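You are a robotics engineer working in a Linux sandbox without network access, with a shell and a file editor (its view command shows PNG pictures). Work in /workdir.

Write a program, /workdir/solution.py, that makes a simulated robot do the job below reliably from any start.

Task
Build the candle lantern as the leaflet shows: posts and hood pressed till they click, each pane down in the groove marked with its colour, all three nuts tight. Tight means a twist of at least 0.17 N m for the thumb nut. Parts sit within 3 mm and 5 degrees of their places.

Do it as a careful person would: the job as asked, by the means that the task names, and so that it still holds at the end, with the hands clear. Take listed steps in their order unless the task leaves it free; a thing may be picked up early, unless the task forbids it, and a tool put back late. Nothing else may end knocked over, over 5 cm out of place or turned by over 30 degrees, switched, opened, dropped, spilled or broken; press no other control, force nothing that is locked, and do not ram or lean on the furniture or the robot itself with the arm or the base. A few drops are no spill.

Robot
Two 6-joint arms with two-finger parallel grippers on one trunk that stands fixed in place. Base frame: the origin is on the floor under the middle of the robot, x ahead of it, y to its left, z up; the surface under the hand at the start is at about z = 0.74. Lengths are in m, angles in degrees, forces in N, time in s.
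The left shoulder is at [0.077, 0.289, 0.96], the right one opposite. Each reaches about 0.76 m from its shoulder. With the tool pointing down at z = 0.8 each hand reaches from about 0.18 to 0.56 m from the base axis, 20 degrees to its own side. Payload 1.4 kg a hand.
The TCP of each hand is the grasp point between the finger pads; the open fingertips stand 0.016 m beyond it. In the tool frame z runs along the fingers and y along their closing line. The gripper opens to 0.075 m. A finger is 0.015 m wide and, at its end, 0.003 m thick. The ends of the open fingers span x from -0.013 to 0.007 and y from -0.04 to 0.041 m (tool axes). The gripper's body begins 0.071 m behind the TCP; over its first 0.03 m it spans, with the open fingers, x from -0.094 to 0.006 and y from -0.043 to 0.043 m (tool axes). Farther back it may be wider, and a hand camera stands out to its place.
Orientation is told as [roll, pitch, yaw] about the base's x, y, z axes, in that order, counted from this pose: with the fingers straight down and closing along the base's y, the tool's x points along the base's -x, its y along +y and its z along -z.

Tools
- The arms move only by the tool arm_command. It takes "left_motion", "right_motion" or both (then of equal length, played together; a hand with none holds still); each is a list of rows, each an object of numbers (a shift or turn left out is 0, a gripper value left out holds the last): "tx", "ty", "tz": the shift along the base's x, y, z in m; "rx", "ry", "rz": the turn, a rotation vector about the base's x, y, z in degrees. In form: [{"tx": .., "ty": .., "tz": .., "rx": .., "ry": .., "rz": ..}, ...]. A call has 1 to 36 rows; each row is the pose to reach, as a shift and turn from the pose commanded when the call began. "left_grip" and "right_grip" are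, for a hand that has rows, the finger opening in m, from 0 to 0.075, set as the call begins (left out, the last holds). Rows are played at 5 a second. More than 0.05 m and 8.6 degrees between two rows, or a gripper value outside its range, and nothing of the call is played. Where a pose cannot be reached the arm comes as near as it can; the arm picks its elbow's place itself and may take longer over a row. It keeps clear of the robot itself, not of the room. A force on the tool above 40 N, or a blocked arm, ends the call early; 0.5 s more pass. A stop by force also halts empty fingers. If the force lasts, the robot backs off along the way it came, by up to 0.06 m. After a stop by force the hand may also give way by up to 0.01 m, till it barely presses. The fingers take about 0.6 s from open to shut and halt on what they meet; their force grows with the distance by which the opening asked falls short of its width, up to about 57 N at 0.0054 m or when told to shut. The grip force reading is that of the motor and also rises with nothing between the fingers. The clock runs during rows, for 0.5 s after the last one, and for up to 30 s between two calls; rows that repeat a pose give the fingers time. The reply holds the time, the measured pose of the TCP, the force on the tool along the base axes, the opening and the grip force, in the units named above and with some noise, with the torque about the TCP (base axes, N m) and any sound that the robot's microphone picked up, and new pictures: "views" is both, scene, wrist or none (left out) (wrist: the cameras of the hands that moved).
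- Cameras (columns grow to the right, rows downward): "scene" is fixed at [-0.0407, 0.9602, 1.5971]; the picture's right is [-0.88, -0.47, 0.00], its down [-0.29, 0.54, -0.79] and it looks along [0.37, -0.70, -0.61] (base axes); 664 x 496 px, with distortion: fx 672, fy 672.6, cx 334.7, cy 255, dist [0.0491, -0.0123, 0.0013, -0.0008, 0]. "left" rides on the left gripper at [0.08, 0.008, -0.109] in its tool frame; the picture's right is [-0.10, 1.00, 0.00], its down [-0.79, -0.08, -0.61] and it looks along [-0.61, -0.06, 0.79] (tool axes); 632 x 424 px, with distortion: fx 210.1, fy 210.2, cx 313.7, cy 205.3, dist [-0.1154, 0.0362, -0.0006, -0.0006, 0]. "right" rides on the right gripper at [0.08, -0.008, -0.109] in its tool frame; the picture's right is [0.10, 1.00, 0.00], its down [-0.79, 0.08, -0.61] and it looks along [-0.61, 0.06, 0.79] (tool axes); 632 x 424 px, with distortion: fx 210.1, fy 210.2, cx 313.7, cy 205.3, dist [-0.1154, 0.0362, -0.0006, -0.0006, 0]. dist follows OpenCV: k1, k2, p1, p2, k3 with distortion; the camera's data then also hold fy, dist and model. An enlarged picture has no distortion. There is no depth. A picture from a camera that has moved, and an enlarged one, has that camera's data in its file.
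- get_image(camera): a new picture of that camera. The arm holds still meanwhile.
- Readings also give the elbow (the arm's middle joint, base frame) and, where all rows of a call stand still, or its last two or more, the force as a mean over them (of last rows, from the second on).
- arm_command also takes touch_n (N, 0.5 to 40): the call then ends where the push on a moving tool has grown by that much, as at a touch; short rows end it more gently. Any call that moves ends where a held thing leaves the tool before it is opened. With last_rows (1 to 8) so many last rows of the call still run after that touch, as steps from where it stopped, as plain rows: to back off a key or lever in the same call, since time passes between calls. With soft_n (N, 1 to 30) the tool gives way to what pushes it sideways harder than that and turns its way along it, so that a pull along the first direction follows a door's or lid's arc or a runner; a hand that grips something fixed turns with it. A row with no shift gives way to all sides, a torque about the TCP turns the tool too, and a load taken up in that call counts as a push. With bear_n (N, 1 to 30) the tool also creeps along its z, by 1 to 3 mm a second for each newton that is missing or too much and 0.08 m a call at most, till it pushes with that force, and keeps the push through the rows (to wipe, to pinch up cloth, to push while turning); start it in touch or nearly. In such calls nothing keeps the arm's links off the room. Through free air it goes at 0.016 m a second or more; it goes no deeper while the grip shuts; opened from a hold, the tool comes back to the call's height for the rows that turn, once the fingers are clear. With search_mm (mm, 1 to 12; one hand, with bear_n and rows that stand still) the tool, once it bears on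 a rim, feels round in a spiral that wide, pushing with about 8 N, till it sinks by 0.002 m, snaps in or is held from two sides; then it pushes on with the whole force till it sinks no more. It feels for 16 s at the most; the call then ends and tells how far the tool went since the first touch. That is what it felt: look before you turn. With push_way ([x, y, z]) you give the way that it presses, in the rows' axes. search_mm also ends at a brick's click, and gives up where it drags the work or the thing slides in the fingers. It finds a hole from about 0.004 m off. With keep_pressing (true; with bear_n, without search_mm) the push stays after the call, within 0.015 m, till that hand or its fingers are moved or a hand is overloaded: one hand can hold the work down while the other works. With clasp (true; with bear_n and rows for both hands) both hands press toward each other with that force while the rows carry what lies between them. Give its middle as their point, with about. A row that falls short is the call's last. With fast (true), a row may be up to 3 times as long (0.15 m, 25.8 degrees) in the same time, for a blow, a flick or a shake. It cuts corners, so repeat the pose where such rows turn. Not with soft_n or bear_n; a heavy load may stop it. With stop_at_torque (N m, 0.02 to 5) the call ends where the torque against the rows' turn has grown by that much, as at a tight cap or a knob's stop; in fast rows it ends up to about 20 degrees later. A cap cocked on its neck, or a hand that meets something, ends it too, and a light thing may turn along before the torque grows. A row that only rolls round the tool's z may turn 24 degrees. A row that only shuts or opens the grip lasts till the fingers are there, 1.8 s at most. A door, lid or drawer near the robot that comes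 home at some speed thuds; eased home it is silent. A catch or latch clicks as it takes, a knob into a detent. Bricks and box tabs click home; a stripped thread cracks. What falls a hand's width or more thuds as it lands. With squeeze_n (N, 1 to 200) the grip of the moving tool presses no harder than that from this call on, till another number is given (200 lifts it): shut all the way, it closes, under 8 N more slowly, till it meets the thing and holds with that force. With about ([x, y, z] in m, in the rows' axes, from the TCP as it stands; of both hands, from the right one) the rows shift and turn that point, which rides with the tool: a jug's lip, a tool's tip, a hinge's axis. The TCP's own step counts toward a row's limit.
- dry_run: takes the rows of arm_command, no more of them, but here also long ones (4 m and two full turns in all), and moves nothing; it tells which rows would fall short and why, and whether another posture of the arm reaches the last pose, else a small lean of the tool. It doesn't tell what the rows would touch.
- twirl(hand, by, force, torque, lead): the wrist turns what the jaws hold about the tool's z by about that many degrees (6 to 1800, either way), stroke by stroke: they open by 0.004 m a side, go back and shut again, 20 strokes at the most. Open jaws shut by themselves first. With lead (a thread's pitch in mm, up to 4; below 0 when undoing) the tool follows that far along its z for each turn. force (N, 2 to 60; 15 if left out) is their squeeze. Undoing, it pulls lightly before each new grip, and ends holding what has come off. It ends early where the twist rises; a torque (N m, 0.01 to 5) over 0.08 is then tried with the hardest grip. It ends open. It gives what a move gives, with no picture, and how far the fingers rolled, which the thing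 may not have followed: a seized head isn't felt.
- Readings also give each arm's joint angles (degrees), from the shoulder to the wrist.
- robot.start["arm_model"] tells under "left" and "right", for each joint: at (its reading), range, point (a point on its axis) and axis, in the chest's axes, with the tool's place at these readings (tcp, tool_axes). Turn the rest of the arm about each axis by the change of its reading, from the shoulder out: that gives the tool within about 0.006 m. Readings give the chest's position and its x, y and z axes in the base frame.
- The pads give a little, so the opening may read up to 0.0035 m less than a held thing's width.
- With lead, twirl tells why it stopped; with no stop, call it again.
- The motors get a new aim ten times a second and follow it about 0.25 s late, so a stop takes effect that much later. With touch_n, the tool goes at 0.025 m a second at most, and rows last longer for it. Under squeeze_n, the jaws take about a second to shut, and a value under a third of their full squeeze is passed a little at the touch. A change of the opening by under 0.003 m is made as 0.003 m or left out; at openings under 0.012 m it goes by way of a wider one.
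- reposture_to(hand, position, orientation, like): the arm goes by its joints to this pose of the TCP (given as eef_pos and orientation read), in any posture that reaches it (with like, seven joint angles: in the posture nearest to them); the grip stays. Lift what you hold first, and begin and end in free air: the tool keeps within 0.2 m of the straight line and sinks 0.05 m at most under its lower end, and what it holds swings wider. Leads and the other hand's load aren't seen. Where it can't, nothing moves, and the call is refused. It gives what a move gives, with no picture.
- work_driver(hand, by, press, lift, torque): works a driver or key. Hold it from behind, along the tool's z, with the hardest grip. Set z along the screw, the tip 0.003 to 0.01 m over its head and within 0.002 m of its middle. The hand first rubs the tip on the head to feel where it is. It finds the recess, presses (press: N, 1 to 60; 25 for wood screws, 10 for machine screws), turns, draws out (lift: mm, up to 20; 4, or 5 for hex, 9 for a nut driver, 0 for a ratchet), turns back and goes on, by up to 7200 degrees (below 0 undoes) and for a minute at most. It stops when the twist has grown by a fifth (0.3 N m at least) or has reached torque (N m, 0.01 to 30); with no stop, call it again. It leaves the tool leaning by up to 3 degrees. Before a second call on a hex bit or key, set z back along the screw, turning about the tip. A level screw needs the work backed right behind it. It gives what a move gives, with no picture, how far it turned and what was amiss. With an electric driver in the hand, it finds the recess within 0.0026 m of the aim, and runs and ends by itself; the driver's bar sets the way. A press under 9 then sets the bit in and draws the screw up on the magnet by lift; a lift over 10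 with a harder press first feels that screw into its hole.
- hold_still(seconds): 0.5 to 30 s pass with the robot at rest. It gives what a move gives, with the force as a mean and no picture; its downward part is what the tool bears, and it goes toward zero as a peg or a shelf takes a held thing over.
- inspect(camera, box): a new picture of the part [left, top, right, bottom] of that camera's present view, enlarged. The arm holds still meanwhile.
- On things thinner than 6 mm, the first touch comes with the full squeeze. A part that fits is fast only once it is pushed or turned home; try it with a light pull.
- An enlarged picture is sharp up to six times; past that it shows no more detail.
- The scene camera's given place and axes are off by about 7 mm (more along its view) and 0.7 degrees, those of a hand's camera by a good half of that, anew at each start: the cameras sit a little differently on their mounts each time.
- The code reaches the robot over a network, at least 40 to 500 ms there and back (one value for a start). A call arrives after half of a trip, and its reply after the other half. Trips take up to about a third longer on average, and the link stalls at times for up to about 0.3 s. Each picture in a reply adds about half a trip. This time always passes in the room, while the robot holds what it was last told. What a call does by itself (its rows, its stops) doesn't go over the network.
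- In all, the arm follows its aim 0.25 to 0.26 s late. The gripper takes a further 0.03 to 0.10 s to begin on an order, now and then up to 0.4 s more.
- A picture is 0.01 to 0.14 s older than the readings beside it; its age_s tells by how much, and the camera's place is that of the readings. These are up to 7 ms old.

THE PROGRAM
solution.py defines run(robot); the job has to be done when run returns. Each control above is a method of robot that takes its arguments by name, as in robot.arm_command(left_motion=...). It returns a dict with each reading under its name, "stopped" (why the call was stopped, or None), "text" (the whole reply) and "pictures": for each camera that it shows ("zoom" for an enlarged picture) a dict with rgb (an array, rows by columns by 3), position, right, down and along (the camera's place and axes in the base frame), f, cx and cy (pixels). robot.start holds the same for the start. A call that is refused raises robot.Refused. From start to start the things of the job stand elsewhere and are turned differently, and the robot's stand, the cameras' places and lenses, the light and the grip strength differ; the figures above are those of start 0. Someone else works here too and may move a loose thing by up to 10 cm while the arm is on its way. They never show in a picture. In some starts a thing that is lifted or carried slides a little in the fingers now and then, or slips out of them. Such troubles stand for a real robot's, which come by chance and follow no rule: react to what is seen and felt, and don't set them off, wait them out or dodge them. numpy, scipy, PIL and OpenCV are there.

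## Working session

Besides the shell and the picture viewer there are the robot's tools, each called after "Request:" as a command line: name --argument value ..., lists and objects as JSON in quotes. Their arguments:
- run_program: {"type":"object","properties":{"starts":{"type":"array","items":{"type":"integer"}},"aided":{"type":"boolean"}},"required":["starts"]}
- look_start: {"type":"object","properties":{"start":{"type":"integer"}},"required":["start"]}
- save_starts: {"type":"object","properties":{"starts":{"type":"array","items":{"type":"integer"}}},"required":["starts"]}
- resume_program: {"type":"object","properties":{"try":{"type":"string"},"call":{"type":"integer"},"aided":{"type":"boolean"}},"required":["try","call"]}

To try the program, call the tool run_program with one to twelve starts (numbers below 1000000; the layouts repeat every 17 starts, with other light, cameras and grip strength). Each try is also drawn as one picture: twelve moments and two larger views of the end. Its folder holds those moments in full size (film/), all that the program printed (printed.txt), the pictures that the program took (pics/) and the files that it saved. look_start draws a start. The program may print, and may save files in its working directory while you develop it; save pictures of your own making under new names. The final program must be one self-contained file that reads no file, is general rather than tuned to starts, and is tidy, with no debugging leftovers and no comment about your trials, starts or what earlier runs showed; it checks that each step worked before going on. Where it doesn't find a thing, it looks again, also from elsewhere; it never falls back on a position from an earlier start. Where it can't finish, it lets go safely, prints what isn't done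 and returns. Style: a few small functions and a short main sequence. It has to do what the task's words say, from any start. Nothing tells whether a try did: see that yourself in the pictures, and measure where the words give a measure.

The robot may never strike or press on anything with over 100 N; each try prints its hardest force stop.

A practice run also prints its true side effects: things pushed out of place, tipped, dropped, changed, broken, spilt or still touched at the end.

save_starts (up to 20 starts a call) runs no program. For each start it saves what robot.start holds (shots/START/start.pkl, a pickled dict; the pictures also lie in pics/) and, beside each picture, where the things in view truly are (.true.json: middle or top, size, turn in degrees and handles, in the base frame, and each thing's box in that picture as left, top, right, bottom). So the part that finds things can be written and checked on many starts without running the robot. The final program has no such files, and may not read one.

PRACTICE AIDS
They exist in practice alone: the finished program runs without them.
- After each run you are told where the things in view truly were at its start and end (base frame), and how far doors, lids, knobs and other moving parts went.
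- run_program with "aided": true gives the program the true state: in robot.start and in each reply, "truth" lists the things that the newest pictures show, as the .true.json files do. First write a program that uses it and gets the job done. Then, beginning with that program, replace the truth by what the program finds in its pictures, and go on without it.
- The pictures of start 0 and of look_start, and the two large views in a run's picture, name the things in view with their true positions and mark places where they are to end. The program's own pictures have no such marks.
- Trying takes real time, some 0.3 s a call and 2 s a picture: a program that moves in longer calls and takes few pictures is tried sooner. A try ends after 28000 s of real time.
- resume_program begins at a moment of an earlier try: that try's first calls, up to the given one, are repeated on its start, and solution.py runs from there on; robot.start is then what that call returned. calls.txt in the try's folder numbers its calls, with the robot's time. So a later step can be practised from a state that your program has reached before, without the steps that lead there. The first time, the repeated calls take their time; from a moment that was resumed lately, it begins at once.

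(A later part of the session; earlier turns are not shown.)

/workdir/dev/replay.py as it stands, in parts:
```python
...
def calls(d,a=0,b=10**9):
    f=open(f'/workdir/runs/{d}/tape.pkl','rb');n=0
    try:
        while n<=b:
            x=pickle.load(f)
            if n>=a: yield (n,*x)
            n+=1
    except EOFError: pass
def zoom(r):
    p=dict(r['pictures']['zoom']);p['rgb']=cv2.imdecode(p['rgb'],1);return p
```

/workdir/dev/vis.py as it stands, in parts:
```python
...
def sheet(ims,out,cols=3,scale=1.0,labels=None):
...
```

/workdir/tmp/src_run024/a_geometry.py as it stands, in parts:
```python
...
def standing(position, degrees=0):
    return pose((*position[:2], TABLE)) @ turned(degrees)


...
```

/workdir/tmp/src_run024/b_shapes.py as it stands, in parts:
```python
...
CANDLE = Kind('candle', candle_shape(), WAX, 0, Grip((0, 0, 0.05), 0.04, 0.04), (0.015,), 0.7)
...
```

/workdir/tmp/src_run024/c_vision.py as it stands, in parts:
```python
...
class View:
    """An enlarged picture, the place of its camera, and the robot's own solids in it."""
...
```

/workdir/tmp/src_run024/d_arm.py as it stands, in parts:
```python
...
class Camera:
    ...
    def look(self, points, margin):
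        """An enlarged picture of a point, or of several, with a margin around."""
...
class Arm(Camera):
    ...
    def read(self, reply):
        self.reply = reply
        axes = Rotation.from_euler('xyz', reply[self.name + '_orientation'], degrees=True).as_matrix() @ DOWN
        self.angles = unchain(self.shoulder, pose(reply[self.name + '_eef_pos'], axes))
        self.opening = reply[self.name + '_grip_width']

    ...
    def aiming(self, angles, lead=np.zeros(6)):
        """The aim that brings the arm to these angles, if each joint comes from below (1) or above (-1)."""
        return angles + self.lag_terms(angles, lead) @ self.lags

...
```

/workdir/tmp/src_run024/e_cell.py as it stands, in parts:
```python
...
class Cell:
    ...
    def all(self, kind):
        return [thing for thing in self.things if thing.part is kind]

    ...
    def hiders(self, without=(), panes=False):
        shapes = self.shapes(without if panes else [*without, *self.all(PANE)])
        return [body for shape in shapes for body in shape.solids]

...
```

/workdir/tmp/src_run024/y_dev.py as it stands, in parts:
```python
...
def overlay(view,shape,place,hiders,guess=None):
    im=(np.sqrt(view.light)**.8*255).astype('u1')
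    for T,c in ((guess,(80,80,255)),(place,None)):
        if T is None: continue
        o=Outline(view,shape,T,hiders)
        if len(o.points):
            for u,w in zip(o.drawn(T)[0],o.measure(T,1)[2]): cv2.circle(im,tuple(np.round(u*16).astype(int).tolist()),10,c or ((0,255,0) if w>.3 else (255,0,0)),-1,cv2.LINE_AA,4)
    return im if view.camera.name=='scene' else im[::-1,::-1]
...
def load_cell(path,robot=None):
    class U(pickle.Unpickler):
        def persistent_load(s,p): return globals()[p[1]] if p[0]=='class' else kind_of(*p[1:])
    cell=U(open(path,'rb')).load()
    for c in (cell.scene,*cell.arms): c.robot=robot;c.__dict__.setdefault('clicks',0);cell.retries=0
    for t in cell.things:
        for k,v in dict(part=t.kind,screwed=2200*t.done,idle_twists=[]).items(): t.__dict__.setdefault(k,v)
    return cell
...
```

```bash
cd /workdir && awk -F'[][ ]' '{n=substr($2,2)+0} n>=520 && n<=570' runs/024_start352/log.txt | grep -v "travel\|take over" | sed -E 's/ cpu[0-9]+//' | cut -c1-190 | tail -75
```

```text
[c538 1126s]   fit#361 register base right q=0.60 at [0.3948 0.0424 0.7401] d [-0.5  0.3  0.2] [-0.  -0.1  0.1]
[c538 1126s]   fit#362 register base left q=0.53 at [0.3946 0.043  0.7413] d [-0.1  0.5  1.2] [ 0.1  0.3 -0.2]
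[c538 1126s]   fit#363 measure pane right+left q=0.46 at [ 0.4293 -0.012   0.7548] d [-0.1 -0.1 -0. ] [-0.  0.  0.]
[c538 1126s]   fit#364 measure pane right+left q=0.47 at [ 0.4296 -0.0125  0.7512] d [ 0.2 -0.7 -3.6] [-0.1 -0.1  0.3]
[c538 1126s]     off [0.3 0.2 6.2] [-0.1 -0.  -0. ]
[c538 1126s] RIM pane 0.0075
[c539 1129s]     glide right miss [-0.02 -0.35  0.04 -0.01  0.   -0.12] lead [ 0.5 -1.  -1.   1.  -0.   0.1] mm [-0.1 -0.6 -2.9] w 0.43
[c541 1129s]   fit#365 register base right q=0.60 at [0.3944 0.0426 0.7398] d [-0.4  0.1 -0.3] [ 0.  0. -0.]
[c541 1129s]   fit#366 register base left q=0.53 at [0.3946 0.043  0.7413] d [0.3 0.4 1.5] [ 0.1  0.3 -0.2]
[c541 1129s]   fit#367 measure pane right+left q=0.51 at [ 0.4282 -0.0125  0.761 ] d [ 0.1  0.  -0.1] [ 0. -0.  0.]
[c541 1129s]   fit#368 measure pane right+left q=0.51 at [ 0.4283 -0.0127  0.7626] d [ 0.1 -0.1  1.5] [-0.1 -0.1  0. ]
[c541 1129s]     off [ 0.5 -0.8 12.8] [-0.4 -0.1  0.1]
[c542 1132s]     glide right miss [-0.04  0.05  0.15 -0.07  0.13 -0.05] lead [ 0.4 -1.   1.  -1.  -0.5 -1. ] mm [0.7 0.2 1. ] w 0.43
[c544 1132s]   fit#369 register base right q=0.59 at [0.3944 0.0427 0.7403] d [0.  0.1 0.5] [0.  0.  0.1]
[c544 1132s]   fit#370 register base left q=0.52 at [0.3947 0.043  0.7413] d [0.3 0.3 1. ] [ 0.   0.3 -0.3]
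[c544 1132s]   fit#371 measure pane right+left q=0.51 at [ 0.4295 -0.0113  0.7611] d [ 0.1  0.  -0. ] [ 0.  -0.1  0. ]
[c544 1132s]   fit#372 measure pane right+left q=0.53 at [ 0.4296 -0.0114  0.7613] d [ 0.2 -0.1  0.2] [-0.  -0.1  0.1]
[c544 1132s]     off [ 0.3  0.8 12.5] [ 0.2 -0.1  0. ]
[c545 1136s]     glide right miss [ 0.06  0.51  0.28 -0.59  0.16  0.07] lead [ 0.1  1.   1.  -1.   0.1 -1. ] mm [ 0.8 -1.1  5.3] w 0.43
[c545 1136s]     off [1.8 0.8 5.8] [ 0.3 -0.2 -0.2]
[c547 1136s]   fit#373 register base right q=0.59 at [0.3955 0.0416 0.7399] d [ 1.2 -1.  -0.4] [-0.  -0.  -0.1]
[c547 1136s]   fit#374 register base left q=0.53 at [0.3948 0.0431 0.7413] d [-0.8  1.4  1.4] [ 0.1  0.3 -0.1]
[c547 1136s]   fit#375 measure pane right+left q=0.46 at [ 0.43   -0.0125  0.7544] d [-0.1 -0.1 -0. ] [-0.1  0.1  0. ]
[c547 1136s]   fit#376 measure pane right+left q=0.53 at [ 0.43   -0.0126  0.7493] d [-0.  -0.3 -5.2] [-0.1  0.1  0.1]
[c547 1136s]     off [0.1 0.3 6.1] [ 0.1 -0.  -0. ]
[c548 1144s]     wriggled
[c548 1144s]     off [ 0.8 -0.8  6.1] [-0.  -0.2 -0.1]
[c550 1144s]   fit#377 register base right q=0.60 at [0.3953 0.042  0.7402] d [-0.2  0.3  0.3] [-0.  -0.1 -0.1]
[c550 1144s]   fit#378 register base left q=0.53 at [0.3944 0.0426 0.7413] d [-0.9  0.6  1.1] [ 0.1  0.3 -0.1]
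[c550 1144s]   fit#379 measure pane right+left q=0.45 at [ 0.4294 -0.0137  0.7545] d [-0.1 -0.2 -0.2] [ 0. -0.  0.]
[c550 1144s]   fit#380 measure pane right+left q=0.47 at [ 0.43   -0.0137  0.7542] d [ 0.5 -0.2 -0.5] [ 0.3 -0.6  0.1]
[c550 1144s]     off [ 1.1 -0.7  5.9] [-0.1 -0.1 -0. ]
[c550 1144s] RIM pane 0.0075
[c551 1148s]     glide right miss [-0.07 -0.25  0.12 -0.08  0.   -0.15] lead [ 0.8 -1.  -1.   1.   0.4 -0.7] mm [-0.1 -0.3 -1.9] w 0.43
[c553 1148s]   fit#381 register base right q=0.60 at [0.3946 0.0422 0.7398] d [-0.7  0.2 -0.4] [0.  0.  0.1]
[c553 1148s]   fit#382 register base left q=0.53 at [0.3944 0.0425 0.7414] d [-0.2  0.3  1.6] [ 0.1  0.3 -0.2]
[c553 1148s]   fit#383 measure pane right+left q=0.53 at [ 0.4291 -0.013   0.7622] d [ 0.2  0.  -0. ] [ 0. -0.  0.]
[c553 1148s]   fit#384 measure pane right+left q=0.54 at [ 0.4293 -0.0134  0.7644] d [ 0.4 -0.4  2.1] [-0.1 -0.1  0.2]
[c553 1148s]     off [ 1.  -0.2 14. ] [-0.3 -0.1  0. ]
[c554 1151s]     glide right miss [-0.01  0.07  0.1  -0.03 -0.08 -0.05] lead [ 0.6 -1.   1.  -1.   0.1 -1. ] mm [0.7 0.1 0.9] w 0.43
[c556 1151s]   fit#385 register base right q=0.59 at [0.3949 0.0425 0.7399] d [0.3 0.3 0.1] [0.1 0.  0. ]
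[c556 1151s]   fit#386 register base left q=0.53 at [0.3945 0.0426 0.7414] d [-0.5  0.   1.5] [ 0.1  0.3 -0.2]
[c556 1151s]   fit#387 measure pane right+left q=0.52 at [ 0.4297 -0.0115  0.7606] d [-0.  -0.1 -0. ] [ 0. -0.  0.]
[c556 1151s]   fit#388 measure pane right+left q=0.50 at [ 0.4298 -0.0117  0.7613] d [ 0.1 -0.3  0.7] [-0.1 -0.1  0.1]
[c556 1151s]     off [ 0.1  0.6 12.4] [0.1 0.  0.1]
[c557 1154s]     glide right miss [-0.01  0.59  0.23 -0.69  0.05  0.03] lead [ 0.5  1.   1.  -1.  -1.  -1. ] mm [-0.3 -0.6  5.4] w 0.43
[c557 1154s]     off [ 0.3 -0.1  6. ] [ 0.2 -0.  -0. ]
[c559 1154s]   fit#389 register base right q=0.60 at [0.3951 0.0423 0.7399] d [ 0.2 -0.2  0. ] [-0.  -0.  -0.1]
[c559 1154s]   fit#390 register base left q=0.53 at [0.3945 0.0426 0.7414] d [-0.6  0.3  1.5] [ 0.1  0.2 -0.2]
[c559 1154s]   fit#391 measure pane right+left q=0.45 at [ 0.4292 -0.012   0.7542] d [ 0. -0.  0.] [ 0.1 -0.1 -0. ]
[c559 1154s]   fit#392 measure pane right+left q=0.49 at [ 0.4297 -0.012   0.7497] d [ 0.5 -0.  -4.5] [ 0.2 -0.5 -0. ]
[c559 1154s]     off [-0.  -0.1  5.9] [0.3 0.1 0. ]
[c560 1163s]     wriggled
[c560 1163s]     off [-0.5 -0.2  6.1] [ 0.3 -0.1  0.1]
[c562 1163s]   fit#393 register base right q=0.60 at [0.395  0.0421 0.74  ] d [-0.1 -0.2  0. ] [-0.1 -0.  -0. ]
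[c562 1163s]   fit#394 register base left q=0.52 at [0.3945 0.0425 0.7413] d [-0.6  0.4  1.4] [ 0.1  0.3 -0.2]
[c562 1163s]   fit#395 measure pane right+left q=0.45 at [ 0.4294 -0.0125  0.7543] d [-0.1 -0.1 -0.1] [ 0. -0.  0.]
[c562 1163s]   fit#396 measure pane right+left q=0.49 at [ 0.4299 -0.0127  0.7499] d [ 0.4 -0.2 -4.4] [ 0.1 -0.4  0.3]
[c562 1163s]     off [0.5 0.  5.8] [0.3 0.  0. ]
[c562 1163s] RIM pane 0.0075
[c562 1163s] MISHAP ('pane', 'right', array([ 0.429, -0.013,  0.754])) Trouble('the pane does not go in') ['persist', 'install', 'bring', 'insert', 'enter'] [('left', 0.075), ('right', 0.001
[c564 1167s]     glide left miss [-0.17 -0.06 -0.3   0.24  0.16  0.27] lead [ 1.  -0.6 -1.   1.  -1.  -1. ] mm [ 0.6  0.6 -1.8] w 0.00
[c565 1171s]     glide right miss [ 0.09  0.01 -0.24  0.16  0.04 -0.07] lead [-0.9  1.  -1.   1.   0.7  0.7] mm [ 0.1 -0.1 -0.9] w 0.44
[c566 1171s]   fit#397 see_held pane right q=0.48 at [ 0.4433 -0.0038  0.9273] d [14.   9.1 14. ] [ 5.  -8.2  0.8]
[c567 1179s]     glide right miss [ 0.14 -0.19  0.12 -0.07  0.07 -0.1 ] lead [-1. -1.  1. -1.  1.  1.] mm [-0.2 -0.8 -0.4] w 0.43
[c568 1183s]     glide left miss [-0.01  0.66 -0.87  0.64  0.02  0.03] lead [-1.  1. -1.  1.  1.  1.] mm [0.  1.2 0.8] w 0.00
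[c569 1183s]   fit#398 candidates base left q=0.55 at [0.3927 0.0441 0.7383] d [ 0.7 -3.9 -1.7] [0.2 0.1 0.1]
[c569 1183s]   fit#399 candidates base left q=0.17 at [0.4532 0.0186 0.7415] d [-2.8 -5.4  1.5] [ 0.2 -0.3 18.2]
[c569 1183s]   fit#400 candidates base left q=0.16 at [ 0.4567 -0.0484  0.7399] d [ 0.7 -8.4 -0.1] [ 0.1  0.3 -1.2]
[c569 1183s]   fit#401 candidates base left q=0.10 at [ 0.3508 -0.0013  0.742 ] d [ 6.8 -1.3  2. ] [-0.2 -0.2 -1. ]
[c569 1183s] FOUND base 0 0.5547281554234286 None [-0.0023  0.002   0.    ]
[c569 1183s] PLAN pane inf 90
[c569 1183s] PASS inf inf
[c569 1183s] WAY pane inf None 90
[c569 1183s] MISHAP ('pane', 'right', array([ 0.241, -0.485,  0.891])) Trouble('no hand can bring the pane there') ['persist', 'install', 'bring', 'insert', 'take'] [('left', 0.075), ('right
```

```bash
cd /workdir && awk -F'[][ ]' '{n=substr($2,2)+0} n>=170 && n<=215' runs/024_start340/log.txt | grep -v "take over" | sed -E 's/ cpu[0-9]+//' | cut -c1-200 | head -70; grep -h "^\[[^]]*\] \(candle\|nut\|cup\|hood\)" runs/024_start340/log.txt
```

```text
[c170 410s]     glide right miss [-0.09  0.1  -0.26  0.17  0.08 -0.1 ] lead [ 0.8  1.  -0.5  1.   1.   0.1] mm [ 0.1 -0.6  0.1] w 0.61
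[c172 410s]   fit#102 register base right q=0.64 at [0.4004 0.0443 0.7401] d [ 0.7 -0.1  0. ] [-0. -0. -0.]
[c172 410s]   fit#103 register base left q=0.56 at [0.4002 0.043  0.7406] d [-0.3 -1.3  0.5] [-0.3 -0.  -0.1]
[c172 410s]   fit#104 measure cup right+left q=0.53 at [0.4002 0.0446 0.7639] d [ 0.1  0.  -0.2] [-0.1  0.  -0. ]
[c172 410s]   fit#105 measure cup right+left q=0.53 at [0.4003 0.0445 0.7639] d [ 0.2 -0.  -0.2] [-0.2 -0.1 -0. ]
[c172 410s]     off [ 0.2  0.4 12.8] [-0.1  0.   0.1]
[c173 413s]     glide right miss [ 0.1  -0.1   0.01  0.1  -0.19 -0.03] lead [-1.   1.   1.  -1.   1.  -0.4] mm [-0.4  0.8 -0.3] w 0.62
[c174 414s]     glide right miss [ 0.1  -0.11 -0.04  0.05 -0.17 -0.03] lead [ 0.2  0.   1.   0.1 -1.  -0.7] mm [ 0.5 -1.1 -1.4] w 0.62
[c175 416s]     glide right miss [-0.08  0.08 -0.21  0.04 -0.14  0.05] lead [ 1.  -1.   0.6  0.6 -1.  -1. ] mm [-0.8 -0.6 -0.7] w 0.62
[c177 416s]   fit#106 register base right q=0.64 at [0.4005 0.0436 0.74  ] d [ 0.  -0.8 -0.1] [ 0.   0.  -0.1]
[c177 416s]   fit#107 register base left q=0.57 at [0.4003 0.043  0.7405] d [-0.2 -0.6  0.5] [-0.3 -0.1 -0. ]
[c177 416s]   fit#108 measure cup right+left q=0.51 at [0.3992 0.0442 0.759 ] d [ 0.  -0.1 -0. ] [ 0. -0. -0.]
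[c177 416s]   fit#109 measure cup right+left q=0.51 at [0.3993 0.0441 0.7591] d [ 0.2 -0.1 -0. ] [-0.  -0.2 -0. ]
[c177 416s]     off [-0.2  1.4  8. ] [0.1 0.1 0.1]
[c178 418s]     glide right miss [ 0.13 -0.02  0.07 -0.13 -0.02 -0.05] lead [-1.  -1.  -1.   1.  -1.  -0.2] mm [-0.3 -0.2 -0.4] w 0.63
[c180 418s]   fit#110 register base right q=0.62 at [0.4008 0.0431 0.7403] d [ 0.3 -0.4  0.3] [-0.  -0.  -0.1]
[c180 418s]   fit#111 register base left q=0.56 at [0.4003 0.0429 0.7405] d [-0.5 -0.2  0.2] [-0.3 -0.1  0. ]
[c180 418s]   fit#112 measure cup right+left q=0.49 at [0.3999 0.0437 0.7616] d [ 0.  -0.1  0. ] [-0.1  0.  -0. ]
[c180 418s]   fit#113 measure cup right+left q=0.49 at [0.4001 0.0436 0.7617] d [ 0.1 -0.2  0. ] [-0.  -0.1 -0. ]
[c180 418s]     off [ 0.   1.1 10.3] [0.1 0.2 0.1]
[c181 421s]     glide right miss [-0.07  0.13 -0.41  0.54  0.04  0.01] lead [-0.3  0.1  1.  -1.  -1.   0.2] mm [-1.1  1.1 -0.9] w 0.61
[c182 422s]     glide right miss [ 0.08  0.01 -0.28  0.21 -0.04 -0.04] lead [-1.   1.  -1.   1.  -0.5  0.4] mm [-0.9  0.2 -0.7] w 0.63
[c183 424s]     glide right miss [-0.05  0.01 -0.16  0.09 -0.03 -0.02] lead [-0.1  1.  -1.   1.  -1.  -0.2] mm [-1.   0.6 -0.2] w 0.64
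[c185 424s]   fit#114 register base right q=0.62 at [0.4006 0.0437 0.74  ] d [-0.3  0.5 -0.3] [0.1 0.  0. ]
[c185 424s]   fit#115 register base left q=0.57 at [0.4003 0.043  0.7405] d [-0.3 -0.7  0.4] [-0.3 -0.1 -0. ]
[c185 424s]   fit#116 measure cup right+left q=0.49 at [0.3998 0.0439 0.7592] d [ 0.  -0.   0.1] [ 0.1 -0.1 -0. ]
[c185 424s]   fit#117 measure cup right+left q=0.49 at [0.3999 0.0438 0.7592] d [ 0.1 -0.   0.1] [ 0.2 -0.2 -0. ]
[c185 424s]     off [-0.2  0.8  8.2] [ 0.  -0.1  0.1]
[c186 427s]     glide right miss [-0.01  0.47 -0.57  0.45  0.09 -0.01] lead [-0.2  1.   1.  -1.  -0.9 -0.6] mm [-0.3  0.3  1.8] w 0.64
[c186 427s]     off [ 0.2  0.4 -0.2] [-0.1 -0.4  0.1]
[c187 428s]     glide right miss [-0.    0.39 -0.33  0.18  0.1  -0.02] lead [-0.4  1.  -1.   1.   0.3 -0.7] mm [-0.1  0.4  2.2] w 0.64
[c187 428s]     off [0.4 0.1 0.2] [-0.2 -0.3  0.1]
[c188 430s]     pressed 5
[c188 430s]     off [ 0.4  0.4 -0.3] [-0.  -0.1  0. ]
[c191 434s]     glide right miss [ 0.08  0.16 -0.65  0.58 -0.05 -0.07] lead [-0.2 -1.  -1.   1.   0.5  0.2] mm [-0.1 -1.2 -1.8] w 0.00
[c193 434s]   fit#118 register base right q=0.64 at [0.4013 0.0427 0.7402] d [ 0.7 -1.   0.2] [-0.  -0.  -0.1]
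[c193 434s]   fit#119 register base left q=0.58 at [0.4004 0.0429 0.7403] d [-0.9  0.2  0.1] [-0.3 -0.1  0.1]
[c193 434s]   fit#120 measure cup right+left q=0.62 at [0.4013 0.0434 0.7512] d [0.1 0.2 0.2] [-0.   0.1  0. ]
[c193 434s]   fit#121 measure cup right+left q=0.62 at [0.4013 0.0434 0.7512] d [0.1 0.2 0.2] [-0.   0.2 -0. ]
[c193 434s]     off [ 0.6  0.4 -0.1] [-0.1 -0.1  0. ]
[c193 434s] SEATED cup [ 0.6  0.4 -0.1] 0.1
[c193 434s] CHECKPOINT 193 cup
[c193 434s] PLAN candle 6.4812009320026895 65
[c193 434s] ASIDE candle [] [(inf, 90), (5.24, 65), (5.24, 65)]
[c193 434s] travel right cost 0.32 rows 30 of 7
[c194 443s]     glide right miss [-0.1   0.04  0.17 -0.17 -0.06 -0.16] lead [-1. -1.  1.  1. -1. -1.] mm [1.1 1.  0.7] w 0.00
[c194 443s] travel left cost 0.19 rows 25 of 1
[c195 450s]     glide left miss [ 0.05 -0.05  0.25  0.75 -0.06  0.13] lead [ 1.  1. -1. -1.  1.  1.] mm [ 2.1 -2.8  4.4] w 0.00
[c196 450s]   fit#122 reach_for candle left q=0.40 at [0.7883 0.1807 0.7342] d [ 9.4  0.9 -5.8] [0.3 0.4 0. ]
[c197 452s]     glide left miss [ 0.04 -0.72 -0.44  0.14 -0.14  0.04] lead [ 0.9  1.  -0.  -1.   0.4  0.4] mm [ -3.3  -1.3 -11.5] w 0.00
[c198 453s]     glide left miss [-0.01 -0.37  1.04  0.26 -0.08  0.02] lead [ 1.  1. -1. -1. -1.  1.] mm [ 2.6 -2.1  5.1] w 0.00
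[c199 454s]     glide left miss [ 0.    1.32 -1.9  -0.12 -0.02  0.04] lead [ 0.9 -1.   1.   1.  -1.   1. ] mm [-2.7 -1.3  1.3] w 0.00
[c200 456s]     glide left miss [-0.02  0.85 -1.32  0.79  0.06  0.05] lead [ 1.  1. -1.  0. -1.  1.] mm [ 0.1 -1.8  3.5] w 0.00
[c201 457s] pinched candle 0.0
[c201 457s] MISHAP ('candle', None, array([0.788, 0.181, 0.734])) Trouble('the fingers missed the candle') ['persist', 'install', 'bring', 'move_aside', 'transfer', 'take', 'pinch'] [('left', 0.0), ('
[c204 462s]     glide left miss [-0.1   0.33 -1.18  0.77  0.02 -0.1 ] lead [ 1.  -1.  -1.   1.  -1.   0.6] mm [-0.8  0.  -3.1] w 0.00
[c204 462s] travel left cost 0.15 rows 23 of 6
[c205 468s]     glide left miss [-0.22  0.09 -0.31  0.3   0.12  0.19] lead [-1. -1.  1.  1. -1. -1.] mm [ 1.7  1.8 -1. ] w 0.00
[c206 468s]   fit#123 candidates base left q=0.66 at [0.4009 0.0424 0.74  ] d [ 0.9  2.4 -0. ] [-0.2 -0.   0. ]
[c206 468s] FOUND base 0 0.6620669301830762 None [-0.0004 -0.0003  0.    ]
[c206 468s] travel left cost 0.00 rows 13 of 1
[c207 473s]     glide left miss [ 0.01  0.18 -0.81  0.32 -0.03  0.09] lead [ 1.  1. -1. -1.  1.  1.] mm [-1.4 -1.3 -2.4] w 0.00
[c208 473s]   fit#124 candidates candle left q=0.35 at [0.7907 0.218  0.7406] d [-1.3 -2.   0.6] [ 0.1 -0.  -0.3]
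[c208 473s]   fit#125 candidates candle left q=0.34 at [0.7936 0.218  0.7382] d [-18.4   2.   -1.8] [ 0.1 -0.   0. ]
[c208 473s]   fit#126 candidates candle left q=0.28 at [0.8053 0.1419 0.7397] d [-2.7  1.9 -0.3] [-0.1  0.  -0.1]
[c208 473s]   fit#127 candidates candle left q=0.29 at [0.7887 0.1049 0.7389] d [ 0.7  0.9 -1.1] [-0.1  0.  -0. ]
[c208 473s]   fit#128 candidates candle left q=0.33 at [0.8456 0.218  0.7427] d [9.6 2.  2.7] [ 0.   0.1 -3.9]
[c208 473s]   fit#129 candidates candle left q=0.12 at [0.7807 0.2708 0.7384] d [-7.3  2.8 -1.6] [ 0. -0. 11.]
[c208 473s]   fit#130 candidates candle left q=0.39 at [0.788  0.2679 0.74  ] d [ 0.  -0.1 -0. ] [ 0.1  0.  -3.2]
[c208 473s]   fit#131 candidates candle left q=0.64 at [0.7824 0.208  0.7386] d [-1.6  0.  -1.4] [ 0.2 -0.   8. ]
[c96 226s cpu35] cup [ 0.451  -0.3422  0.74  ] 0.0
[c96 226s cpu35] hood [ 0.5608 -0.3972  0.74  ] 0.0
[c96 226s cpu35] nut [0.364  0.0084 0.74  ] 0.1
[c96 226s cpu35] nut [0.3103 0.0865 0.74  ] 0.0
[c96 226s cpu35] nut [0.372  0.0984 0.74  ] -0.1
[c96 226s cpu35] candle [0.7789 0.1798 0.74  ] -2.9
```

```bash
cd /workdir && grep "candle" runs/024_start340/log.txt | head -24 | sed -E 's/ cpu[0-9]+//' | cut -c1-200; ls runs/024_start340/ | grep -v ck | head -30; ls runs/024_start340/pics | head -5
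```

```text
[c96 226s]   fit#81 candidates candle scene+scene+scene+left+right+left+right q=0.10 at [0.5908 0.1102 0.7374] d [ 2.8 -5.8 -2.6] [ 0.  -0.  -0.2]
[c96 226s]   fit#82 candidates candle scene+scene+scene+left+right+left+right q=0.39 at [0.7829 0.2169 0.7401] d [-1.1  0.9  0.1] [-0.2  0.  -0.5]
[c96 226s]   fit#83 candidates candle scene+scene+scene+left+right+left+right q=0.43 at [0.7789 0.1798 0.736 ] d [ 2.9 -0.2 -4. ] [-0.1 -0.  -2.9]
[c96 226s]   fit#84 candidates candle scene+scene+scene+left+right+left+right q=0.31 at [ 0.7759 -0.1665  0.7399] d [ 3.9 -2.5 -0.1] [ 0.  -0.1  2.7]
[c96 226s]   fit#85 candidates candle scene+scene+scene+left+right+left+right q=0.20 at [0.4366 0.3017 0.7401] d [ 8.6 -6.3  0.1] [ 0.   0.  -0.1]
[c96 226s] candle [0.7789 0.1798 0.74  ] -2.9
[c193 434s] PLAN candle 6.4812009320026895 65
[c193 434s] ASIDE candle [] [(inf, 90), (5.24, 65), (5.24, 65)]
[c196 450s]   fit#122 reach_for candle left q=0.40 at [0.7883 0.1807 0.7342] d [ 9.4  0.9 -5.8] [0.3 0.4 0. ]
[c201 457s] pinched candle 0.0
[c201 457s] MISHAP ('candle', None, array([0.788, 0.181, 0.734])) Trouble('the fingers missed the candle') ['persist', 'install', 'bring', 'move_aside', 'transfer', 'take', 'pinch'] [('left', 0.0), ('
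[c208 473s]   fit#124 candidates candle left q=0.35 at [0.7907 0.218  0.7406] d [-1.3 -2.   0.6] [ 0.1 -0.  -0.3]
[c208 473s]   fit#125 candidates candle left q=0.34 at [0.7936 0.218  0.7382] d [-18.4   2.   -1.8] [ 0.1 -0.   0. ]
[c208 473s]   fit#126 candidates candle left q=0.28 at [0.8053 0.1419 0.7397] d [-2.7  1.9 -0.3] [-0.1  0.  -0.1]
[c208 473s]   fit#127 candidates candle left q=0.29 at [0.7887 0.1049 0.7389] d [ 0.7  0.9 -1.1] [-0.1  0.  -0. ]
[c208 473s]   fit#128 candidates candle left q=0.33 at [0.8456 0.218  0.7427] d [9.6 2.  2.7] [ 0.   0.1 -3.9]
[c208 473s]   fit#129 candidates candle left q=0.12 at [0.7807 0.2708 0.7384] d [-7.3  2.8 -1.6] [ 0. -0. 11.]
[c208 473s]   fit#130 candidates candle left q=0.39 at [0.788  0.2679 0.74  ] d [ 0.  -0.1 -0. ] [ 0.1  0.  -3.2]
[c208 473s]   fit#131 candidates candle left q=0.64 at [0.7824 0.208  0.7386] d [-1.6  0.  -1.4] [ 0.2 -0.   8. ]
[c208 473s]   fit#132 candidates candle left q=0.45 at [0.7815 0.2088 0.7406] d [-2.5  0.8  0.6] [ 0.1 -0.   1.8]
[c208 473s]   fit#133 candidates candle left q=0.41 at [0.8077 0.2668 0.7399] d [-0.3 -1.2 -0.1] [ 0.1  0.  -3.3]
[c208 473s]   fit#134 candidates candle left q=0.40 at [0.8078 0.2678 0.7399] d [-0.2 -0.2 -0.1] [ 0.1  0.  -3.3]
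[c208 473s]   fit#135 candidates candle left q=0.24 at [0.7924 0.1291 0.7393] d [-7.6  1.1 -0.7] [  0.  -0. -14.]
[c208 473s]   fit#136 candidates candle left q=0.31 at [0.802  0.1303 0.7387] d [ 2.   2.3 -1.3] [-0.   0.  -1.8]
calls.txt
end.jpg
film
film.png
fits
log.txt
mh0201.cell
mh0201.jpg
mh0214.cell
mh0214.jpg
mh0268.cell
mh0268.jpg
mh0294.cell
mh0294.jpg
mh0344.cell
mh0344.jpg
mh0352.cell
mh0352.jpg
mh0360.cell
mh0360.jpg
mh1161.cell
mh1161.jpg
pics
printed.txt
solution.py
tape.pkl
000_left.json
000_left.png
000_right.json
000_right.png
000_scene.json
```

View /workdir/runs/024_start340/film.png

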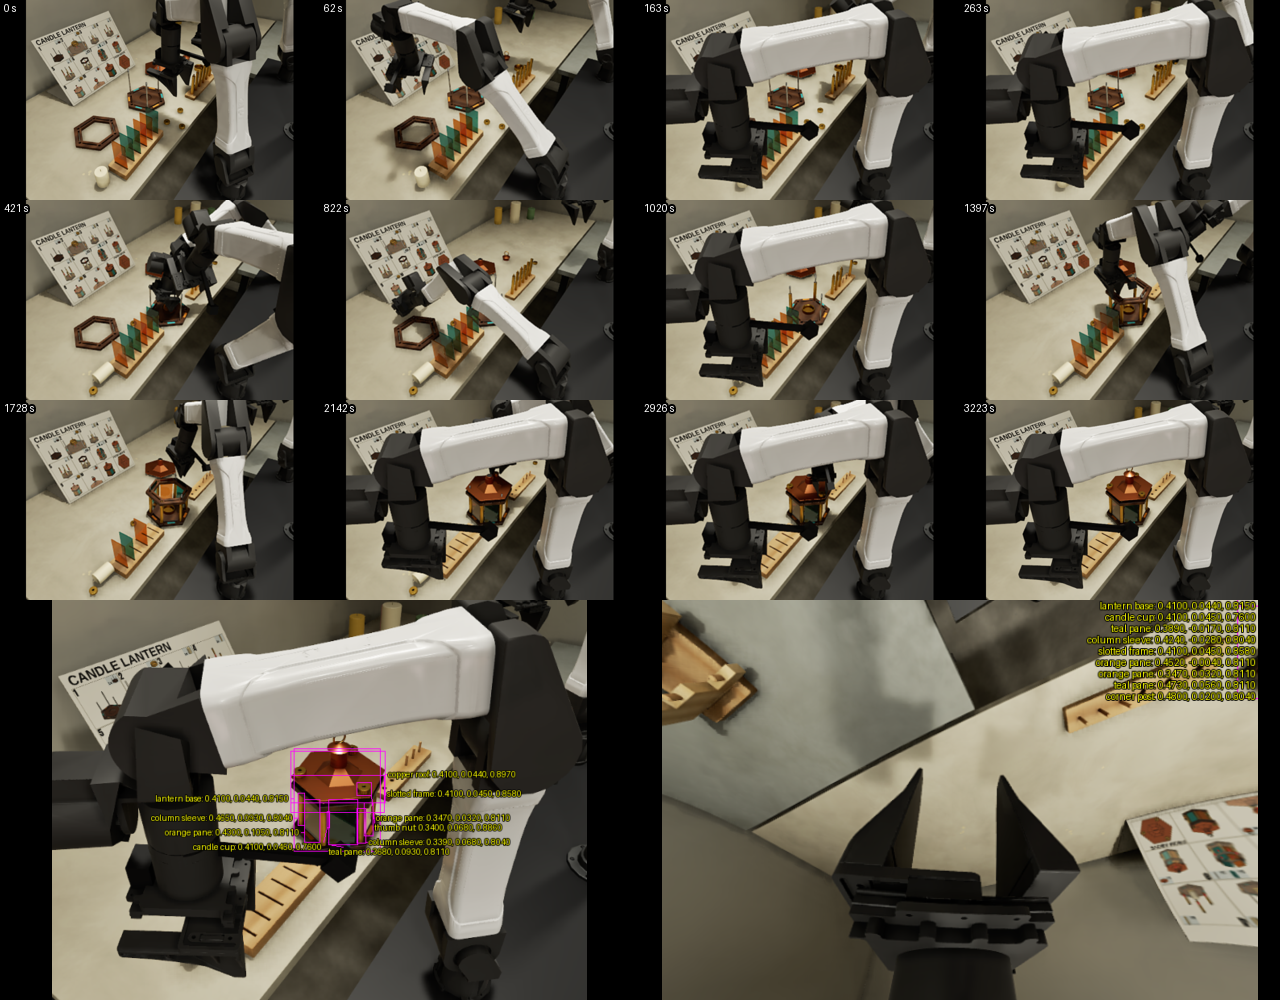

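```bash
cd /workdir && cat dev/replay.py; echo ---; cat dev/fv.py; echo ---; cat dev/world.py | head -40; ls dev
```

```text
"""replay(run): run that run's own solution against its tape; hooks may be set on the namespace"""
import pickle,cv2,os,sys,numpy as np
class Replay:
    class Refused(Exception): pass
    def __init__(s,d):
        s.f=open(f'/workdir/runs/{d}/tape.pkl','rb');s.start=s.next()[2]
    def next(s):
        n,k,r=pickle.load(s.f)
        for p in r.get('pictures',{}).values(): p['rgb']=cv2.imdecode(p['rgb'],1)
        return n,k,r
    def __getattr__(s,name):
        if name.startswith('__'): raise AttributeError(name)
        def call(**k):
            n,kk,r=s.next();assert n==name,(n,name);return r
        return call
def replay(d,hook=None):
    os.makedirs('/workdir/tmp/rp',exist_ok=True);os.chdir('/workdir/tmp/rp')
    import types;m=types.ModuleType('sol');sys.modules['sol']=m
    exec(compile(open(f'/workdir/runs/{d}/solution.py').read(),'sol','exec'),m.__dict__)
    m.Tap.dump=lambda s,x:None
    if hook: hook(m)
    m.run(Replay(d));return m
class Stop(BaseException): pass
def module(d):
    os.makedirs('/workdir/tmp/rp',exist_ok=True);os.chdir('/workdir/tmp/rp')
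    import types;m=types.ModuleType('sol');sys.modules['sol']=m
    exec(compile(open(f'/workdir/runs/{d}/solution.py' if d else '/workdir/dev/lib.py').read(),'sol','exec'),m.__dict__)
    m.Tap.dump=lambda s,x:None
    return m
def at(d,name,m=None):
    "module and cell at a checkpoint ('ck0434' or 'mh0448'), with the tape going on from there"
    m=m or module(d);r=Replay(d);n=int(name[2:])
    for _ in range(n): pickle.load(r.f)
    m.Dev.n=n
    return m,m.load_cell(f'/workdir/runs/{d}/{name}.cell',m.Tap(r))
def calls(d,a=0,b=10**9):
    f=open(f'/workdir/runs/{d}/tape.pkl','rb');n=0
    try:
        while n<=b:
            x=pickle.load(f)
            if n>=a: yield (n,*x)
            n+=1
    except EOFError: pass
def zoom(r):
    p=dict(r['pictures']['zoom']);p['rgb']=cv2.imdecode(p['rgb'],1);return p
---
import sys,cv2,vis
# fv.py rundir cols scale n1 n2 ...
d,cols,scale=sys.argv[1],int(sys.argv[2]),float(sys.argv[3]);ns=[n for a in sys.argv[4:] for n in (range(int(a.split('-')[0]),int(a.split('-')[-1])+1))]
vis.sheet([cv2.imread(f'/workdir/runs/{d}/fits/{n:03d}.jpg')[...,::-1] for n in ns],'a.png',cols,scale,ns)
---
from lib import *
import lib,json
class R:
    def __init__(s,k): s.start=pickle.load(open(f'/workdir/shots/{k}/start.pkl','rb'))
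    def reposture_to(s,**k): return s.start
    def inspect(s,camera,box):
        p=s.start['pictures'][camera];K=np.array([[p['f'],0,p['cx']],[0,p['f'],p['cy']],[0,0,1]])
        return dict(pictures=dict(zoom={**p,'rgb':cv2.undistort(p['rgb'],K,np.array(p['dist']))}))
Dev.out='/workdir/tmp'
def world(k):
    cell=Cell(R(k));T={}
    for c in ('scene','left','right'):
        for t in json.load(open(f'/workdir/shots/{k}/pics/000_{c}.true.json'))['things']: T[t['name'],tuple(t['centre'])]=t
    g=lambda n:[t for (m,_),t in T.items() if n in m]
    for n,kind,off in (('lantern base',BASE,0),('copper roof',ROOF,0),('slotted frame',FRAME,0),('candle cup',CUP,0),('lantern candle',CANDLE,0),('thumb nut',NUT,0)):
        for t in g(n): cell.things.append(Thing(kind,standing(t['centre'],t['yaw']+off)))
    P=np.array([t['centre'] for t in g('pane')]);assert len(P)==6
    cell.things+=new_thing(PANE_RACK,standing(P.mean(0),g('pane')[0]['yaw']+90)).family()
    S=np.array([t['centre'] for t in g('sleeve')]);yaw=g('sleeve')[0]['yaw']+90;assert len(S)==3
    cell.things+=new_thing(POST_RACK,standing(S.mean(0),yaw)@pose((0,1.5*PITCH,0))).family()
    find_edge(cell,[cell.look(c,np.array([.4,0,.74]),1) for c in (cell.scene,*cell.arms)])
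    return cell
if __name__=='__main__':
  for k in range(17):
    try: c=world(k)
    except AssertionError: print(k,'?');continue
    sk=lambda kind:apply(c.all(kind)[0].place,kind.shape.skin)
    a,b=sk(PANE_RACK),sk(POST_RACK)
    print(k,'edge %.3f'%c.edge,'gap y %.3f %.3f'%(b[:,1].max(),a[:,1].min()),'rack x',a[a[:,1].argmin(),0].round(2),b[b[:,1].argmax(),0].round(2),*[(n.name,c.all(n)[0].place[:2,3].round(2).tolist()) for n in (BASE,ROOF,FRAME,CUP,CANDLE) if c.all(n)])
__pycache__
bundle.py
cal2.py
d1.py
d2.py
d3.py
d4.py
d5.py
d6.py
e1.py
e2.py
e3.py
e4.py
ed.py
exph.py
fv.py
j1.py
j2.py
j3.py
j4.py
j5.py
kin.py
kin0.py
lib.py
m1.py
m2.py
m3.py
m4.py
m5.py
m6.py
m7.py
m8.py
mock.py
mockf.py
n1.py
n2.py
p1.py
p2.py
p3.py
p4.py
p5.py
p6.py
p7.py
replay.py
s1.py
s10.py
s11.py
s12.py
s13.py
s14.py
s15.py
s16.py
s2.py
s20.py
s21.py
s22.py
s23.py
s24.py
s25.py
s26.py
s27.py
s28.py
s29.py
s3.py
s30.py
s31.py
s32.py
s33.py
s4.py
s5.py
s6.py
s7.py
s8.py
s9.py
see.py
t1.py
t2.py
t3.py
tape.py
vis.py
world.py
```

View /workdir/runs/024_start340/fits/083.jpg

```text
read_image /workdir/runs/024_start340/fits/083.jpg failed: ret.returncode=1, ret.stderr=b'convert: the picture is 4424x421 pixels; each side may be at most 4096\n'
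```

```bash
cd /workdir/dev && cat > loose.py <<'E'
"""cell after the survey and the views that find_loose had"""
from world import *
from replay import calls,zoom
import glob,re
def survey_views(d):
    ck=sorted(glob.glob(f'/workdir/runs/{d}/ck*.cell'))[0];n=int(ck[-9:-5]);c=load_cell(ck)
    c.arms[0].partner,c.arms[1].partner=c.arms[::-1]
    L=list(calls(d,max(n-70,0),n));ins=[i for i,x in enumerate(L) if x[1]=='inspect' and x[2]['camera']=='scene'][-3]
    views=[]
    for i,(_,name,k,r) in enumerate(L):
        if 'left_eef_pos' in r:
            for a in c.arms: a.read(r);a.aim=a.aiming(a.angles)
        if name=='inspect' and i>=ins:
            cam={x.name:x for x in (c.scene,*c.arms)}[k['camera']]
            cam.look=lambda p,m,cam=cam,r=r:View(zoom(r),cam)
            views.append(c.look(cam,0,0));del cam.look
    return c,views
if __name__=='__main__':
    import vis
    c,views=survey_views(sys.argv[1]);t=c.all(CANDLE)[0];hid=c.hiders([t],True)
    ims=[]
    for v in views:
        im=overlay(v,CANDLE.shape,t.place,hid,standing(np.array(eval(sys.argv[2]))) if len(sys.argv)>2 else None);ims.append(cv2.resize(np.ascontiguousarray(im),(632,421)))
    vis.sheet(ims,'a.png',3,1)
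E
cat vis.py | head -20; python3 loose.py 024_start340 "(0.396,0.428)"
```

```text
import pickle,numpy as np,cv2
def load(d): return pickle.load(open(f'/workdir/runs/{d}/log.pkl','rb'))
def sheet(ims,out,cols=3,scale=1.0,labels=None):
    ims=[cv2.resize(i,None,fx=scale,fy=scale,interpolation=cv2.INTER_AREA if scale<1 else cv2.INTER_CUBIC) for i in ims]
    h=max(i.shape[0] for i in ims);w=max(i.shape[1] for i in ims)
    S=np.zeros((h*((len(ims)+cols-1)//cols),w*cols,3),np.uint8)
    for k,i in enumerate(ims):
        i=i.copy()
        if labels: cv2.putText(i,str(labels[k]),(4,14),0,.45,(255,255,0),1)
        S[k//cols*h:k//cols*h+i.shape[0],k%cols*w:k%cols*w+i.shape[1]]=i
    cv2.imwrite('/workdir/tmp/'+out,S[...,::-1])
def plot(panels,out='a.png',cols=3,w=400,h=260,titles=None):
    ims=[]
    for k,curves in enumerate(panels):
        im=np.full((h,w,3),255,np.uint8);curves=[np.c_[np.arange(len(c)),c] if np.ndim(c)==1 else np.array(c) for c in curves]
        A=np.concatenate(curves);lo,hi=A.min(0),A.max(0)+1e-9
        for c,col in zip(curves,[(0,0,0),(255,0,0),(0,0,255),(0,160,0),(200,0,200),(0,180,180)]*5):
            P=((c-lo)/(hi-lo)*(w-20,-(h-40))+(10,h-10)).round().astype('i4')
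            cv2.polylines(im,[P],False,col,1,cv2.LINE_AA)
            if len(P)<200:
```

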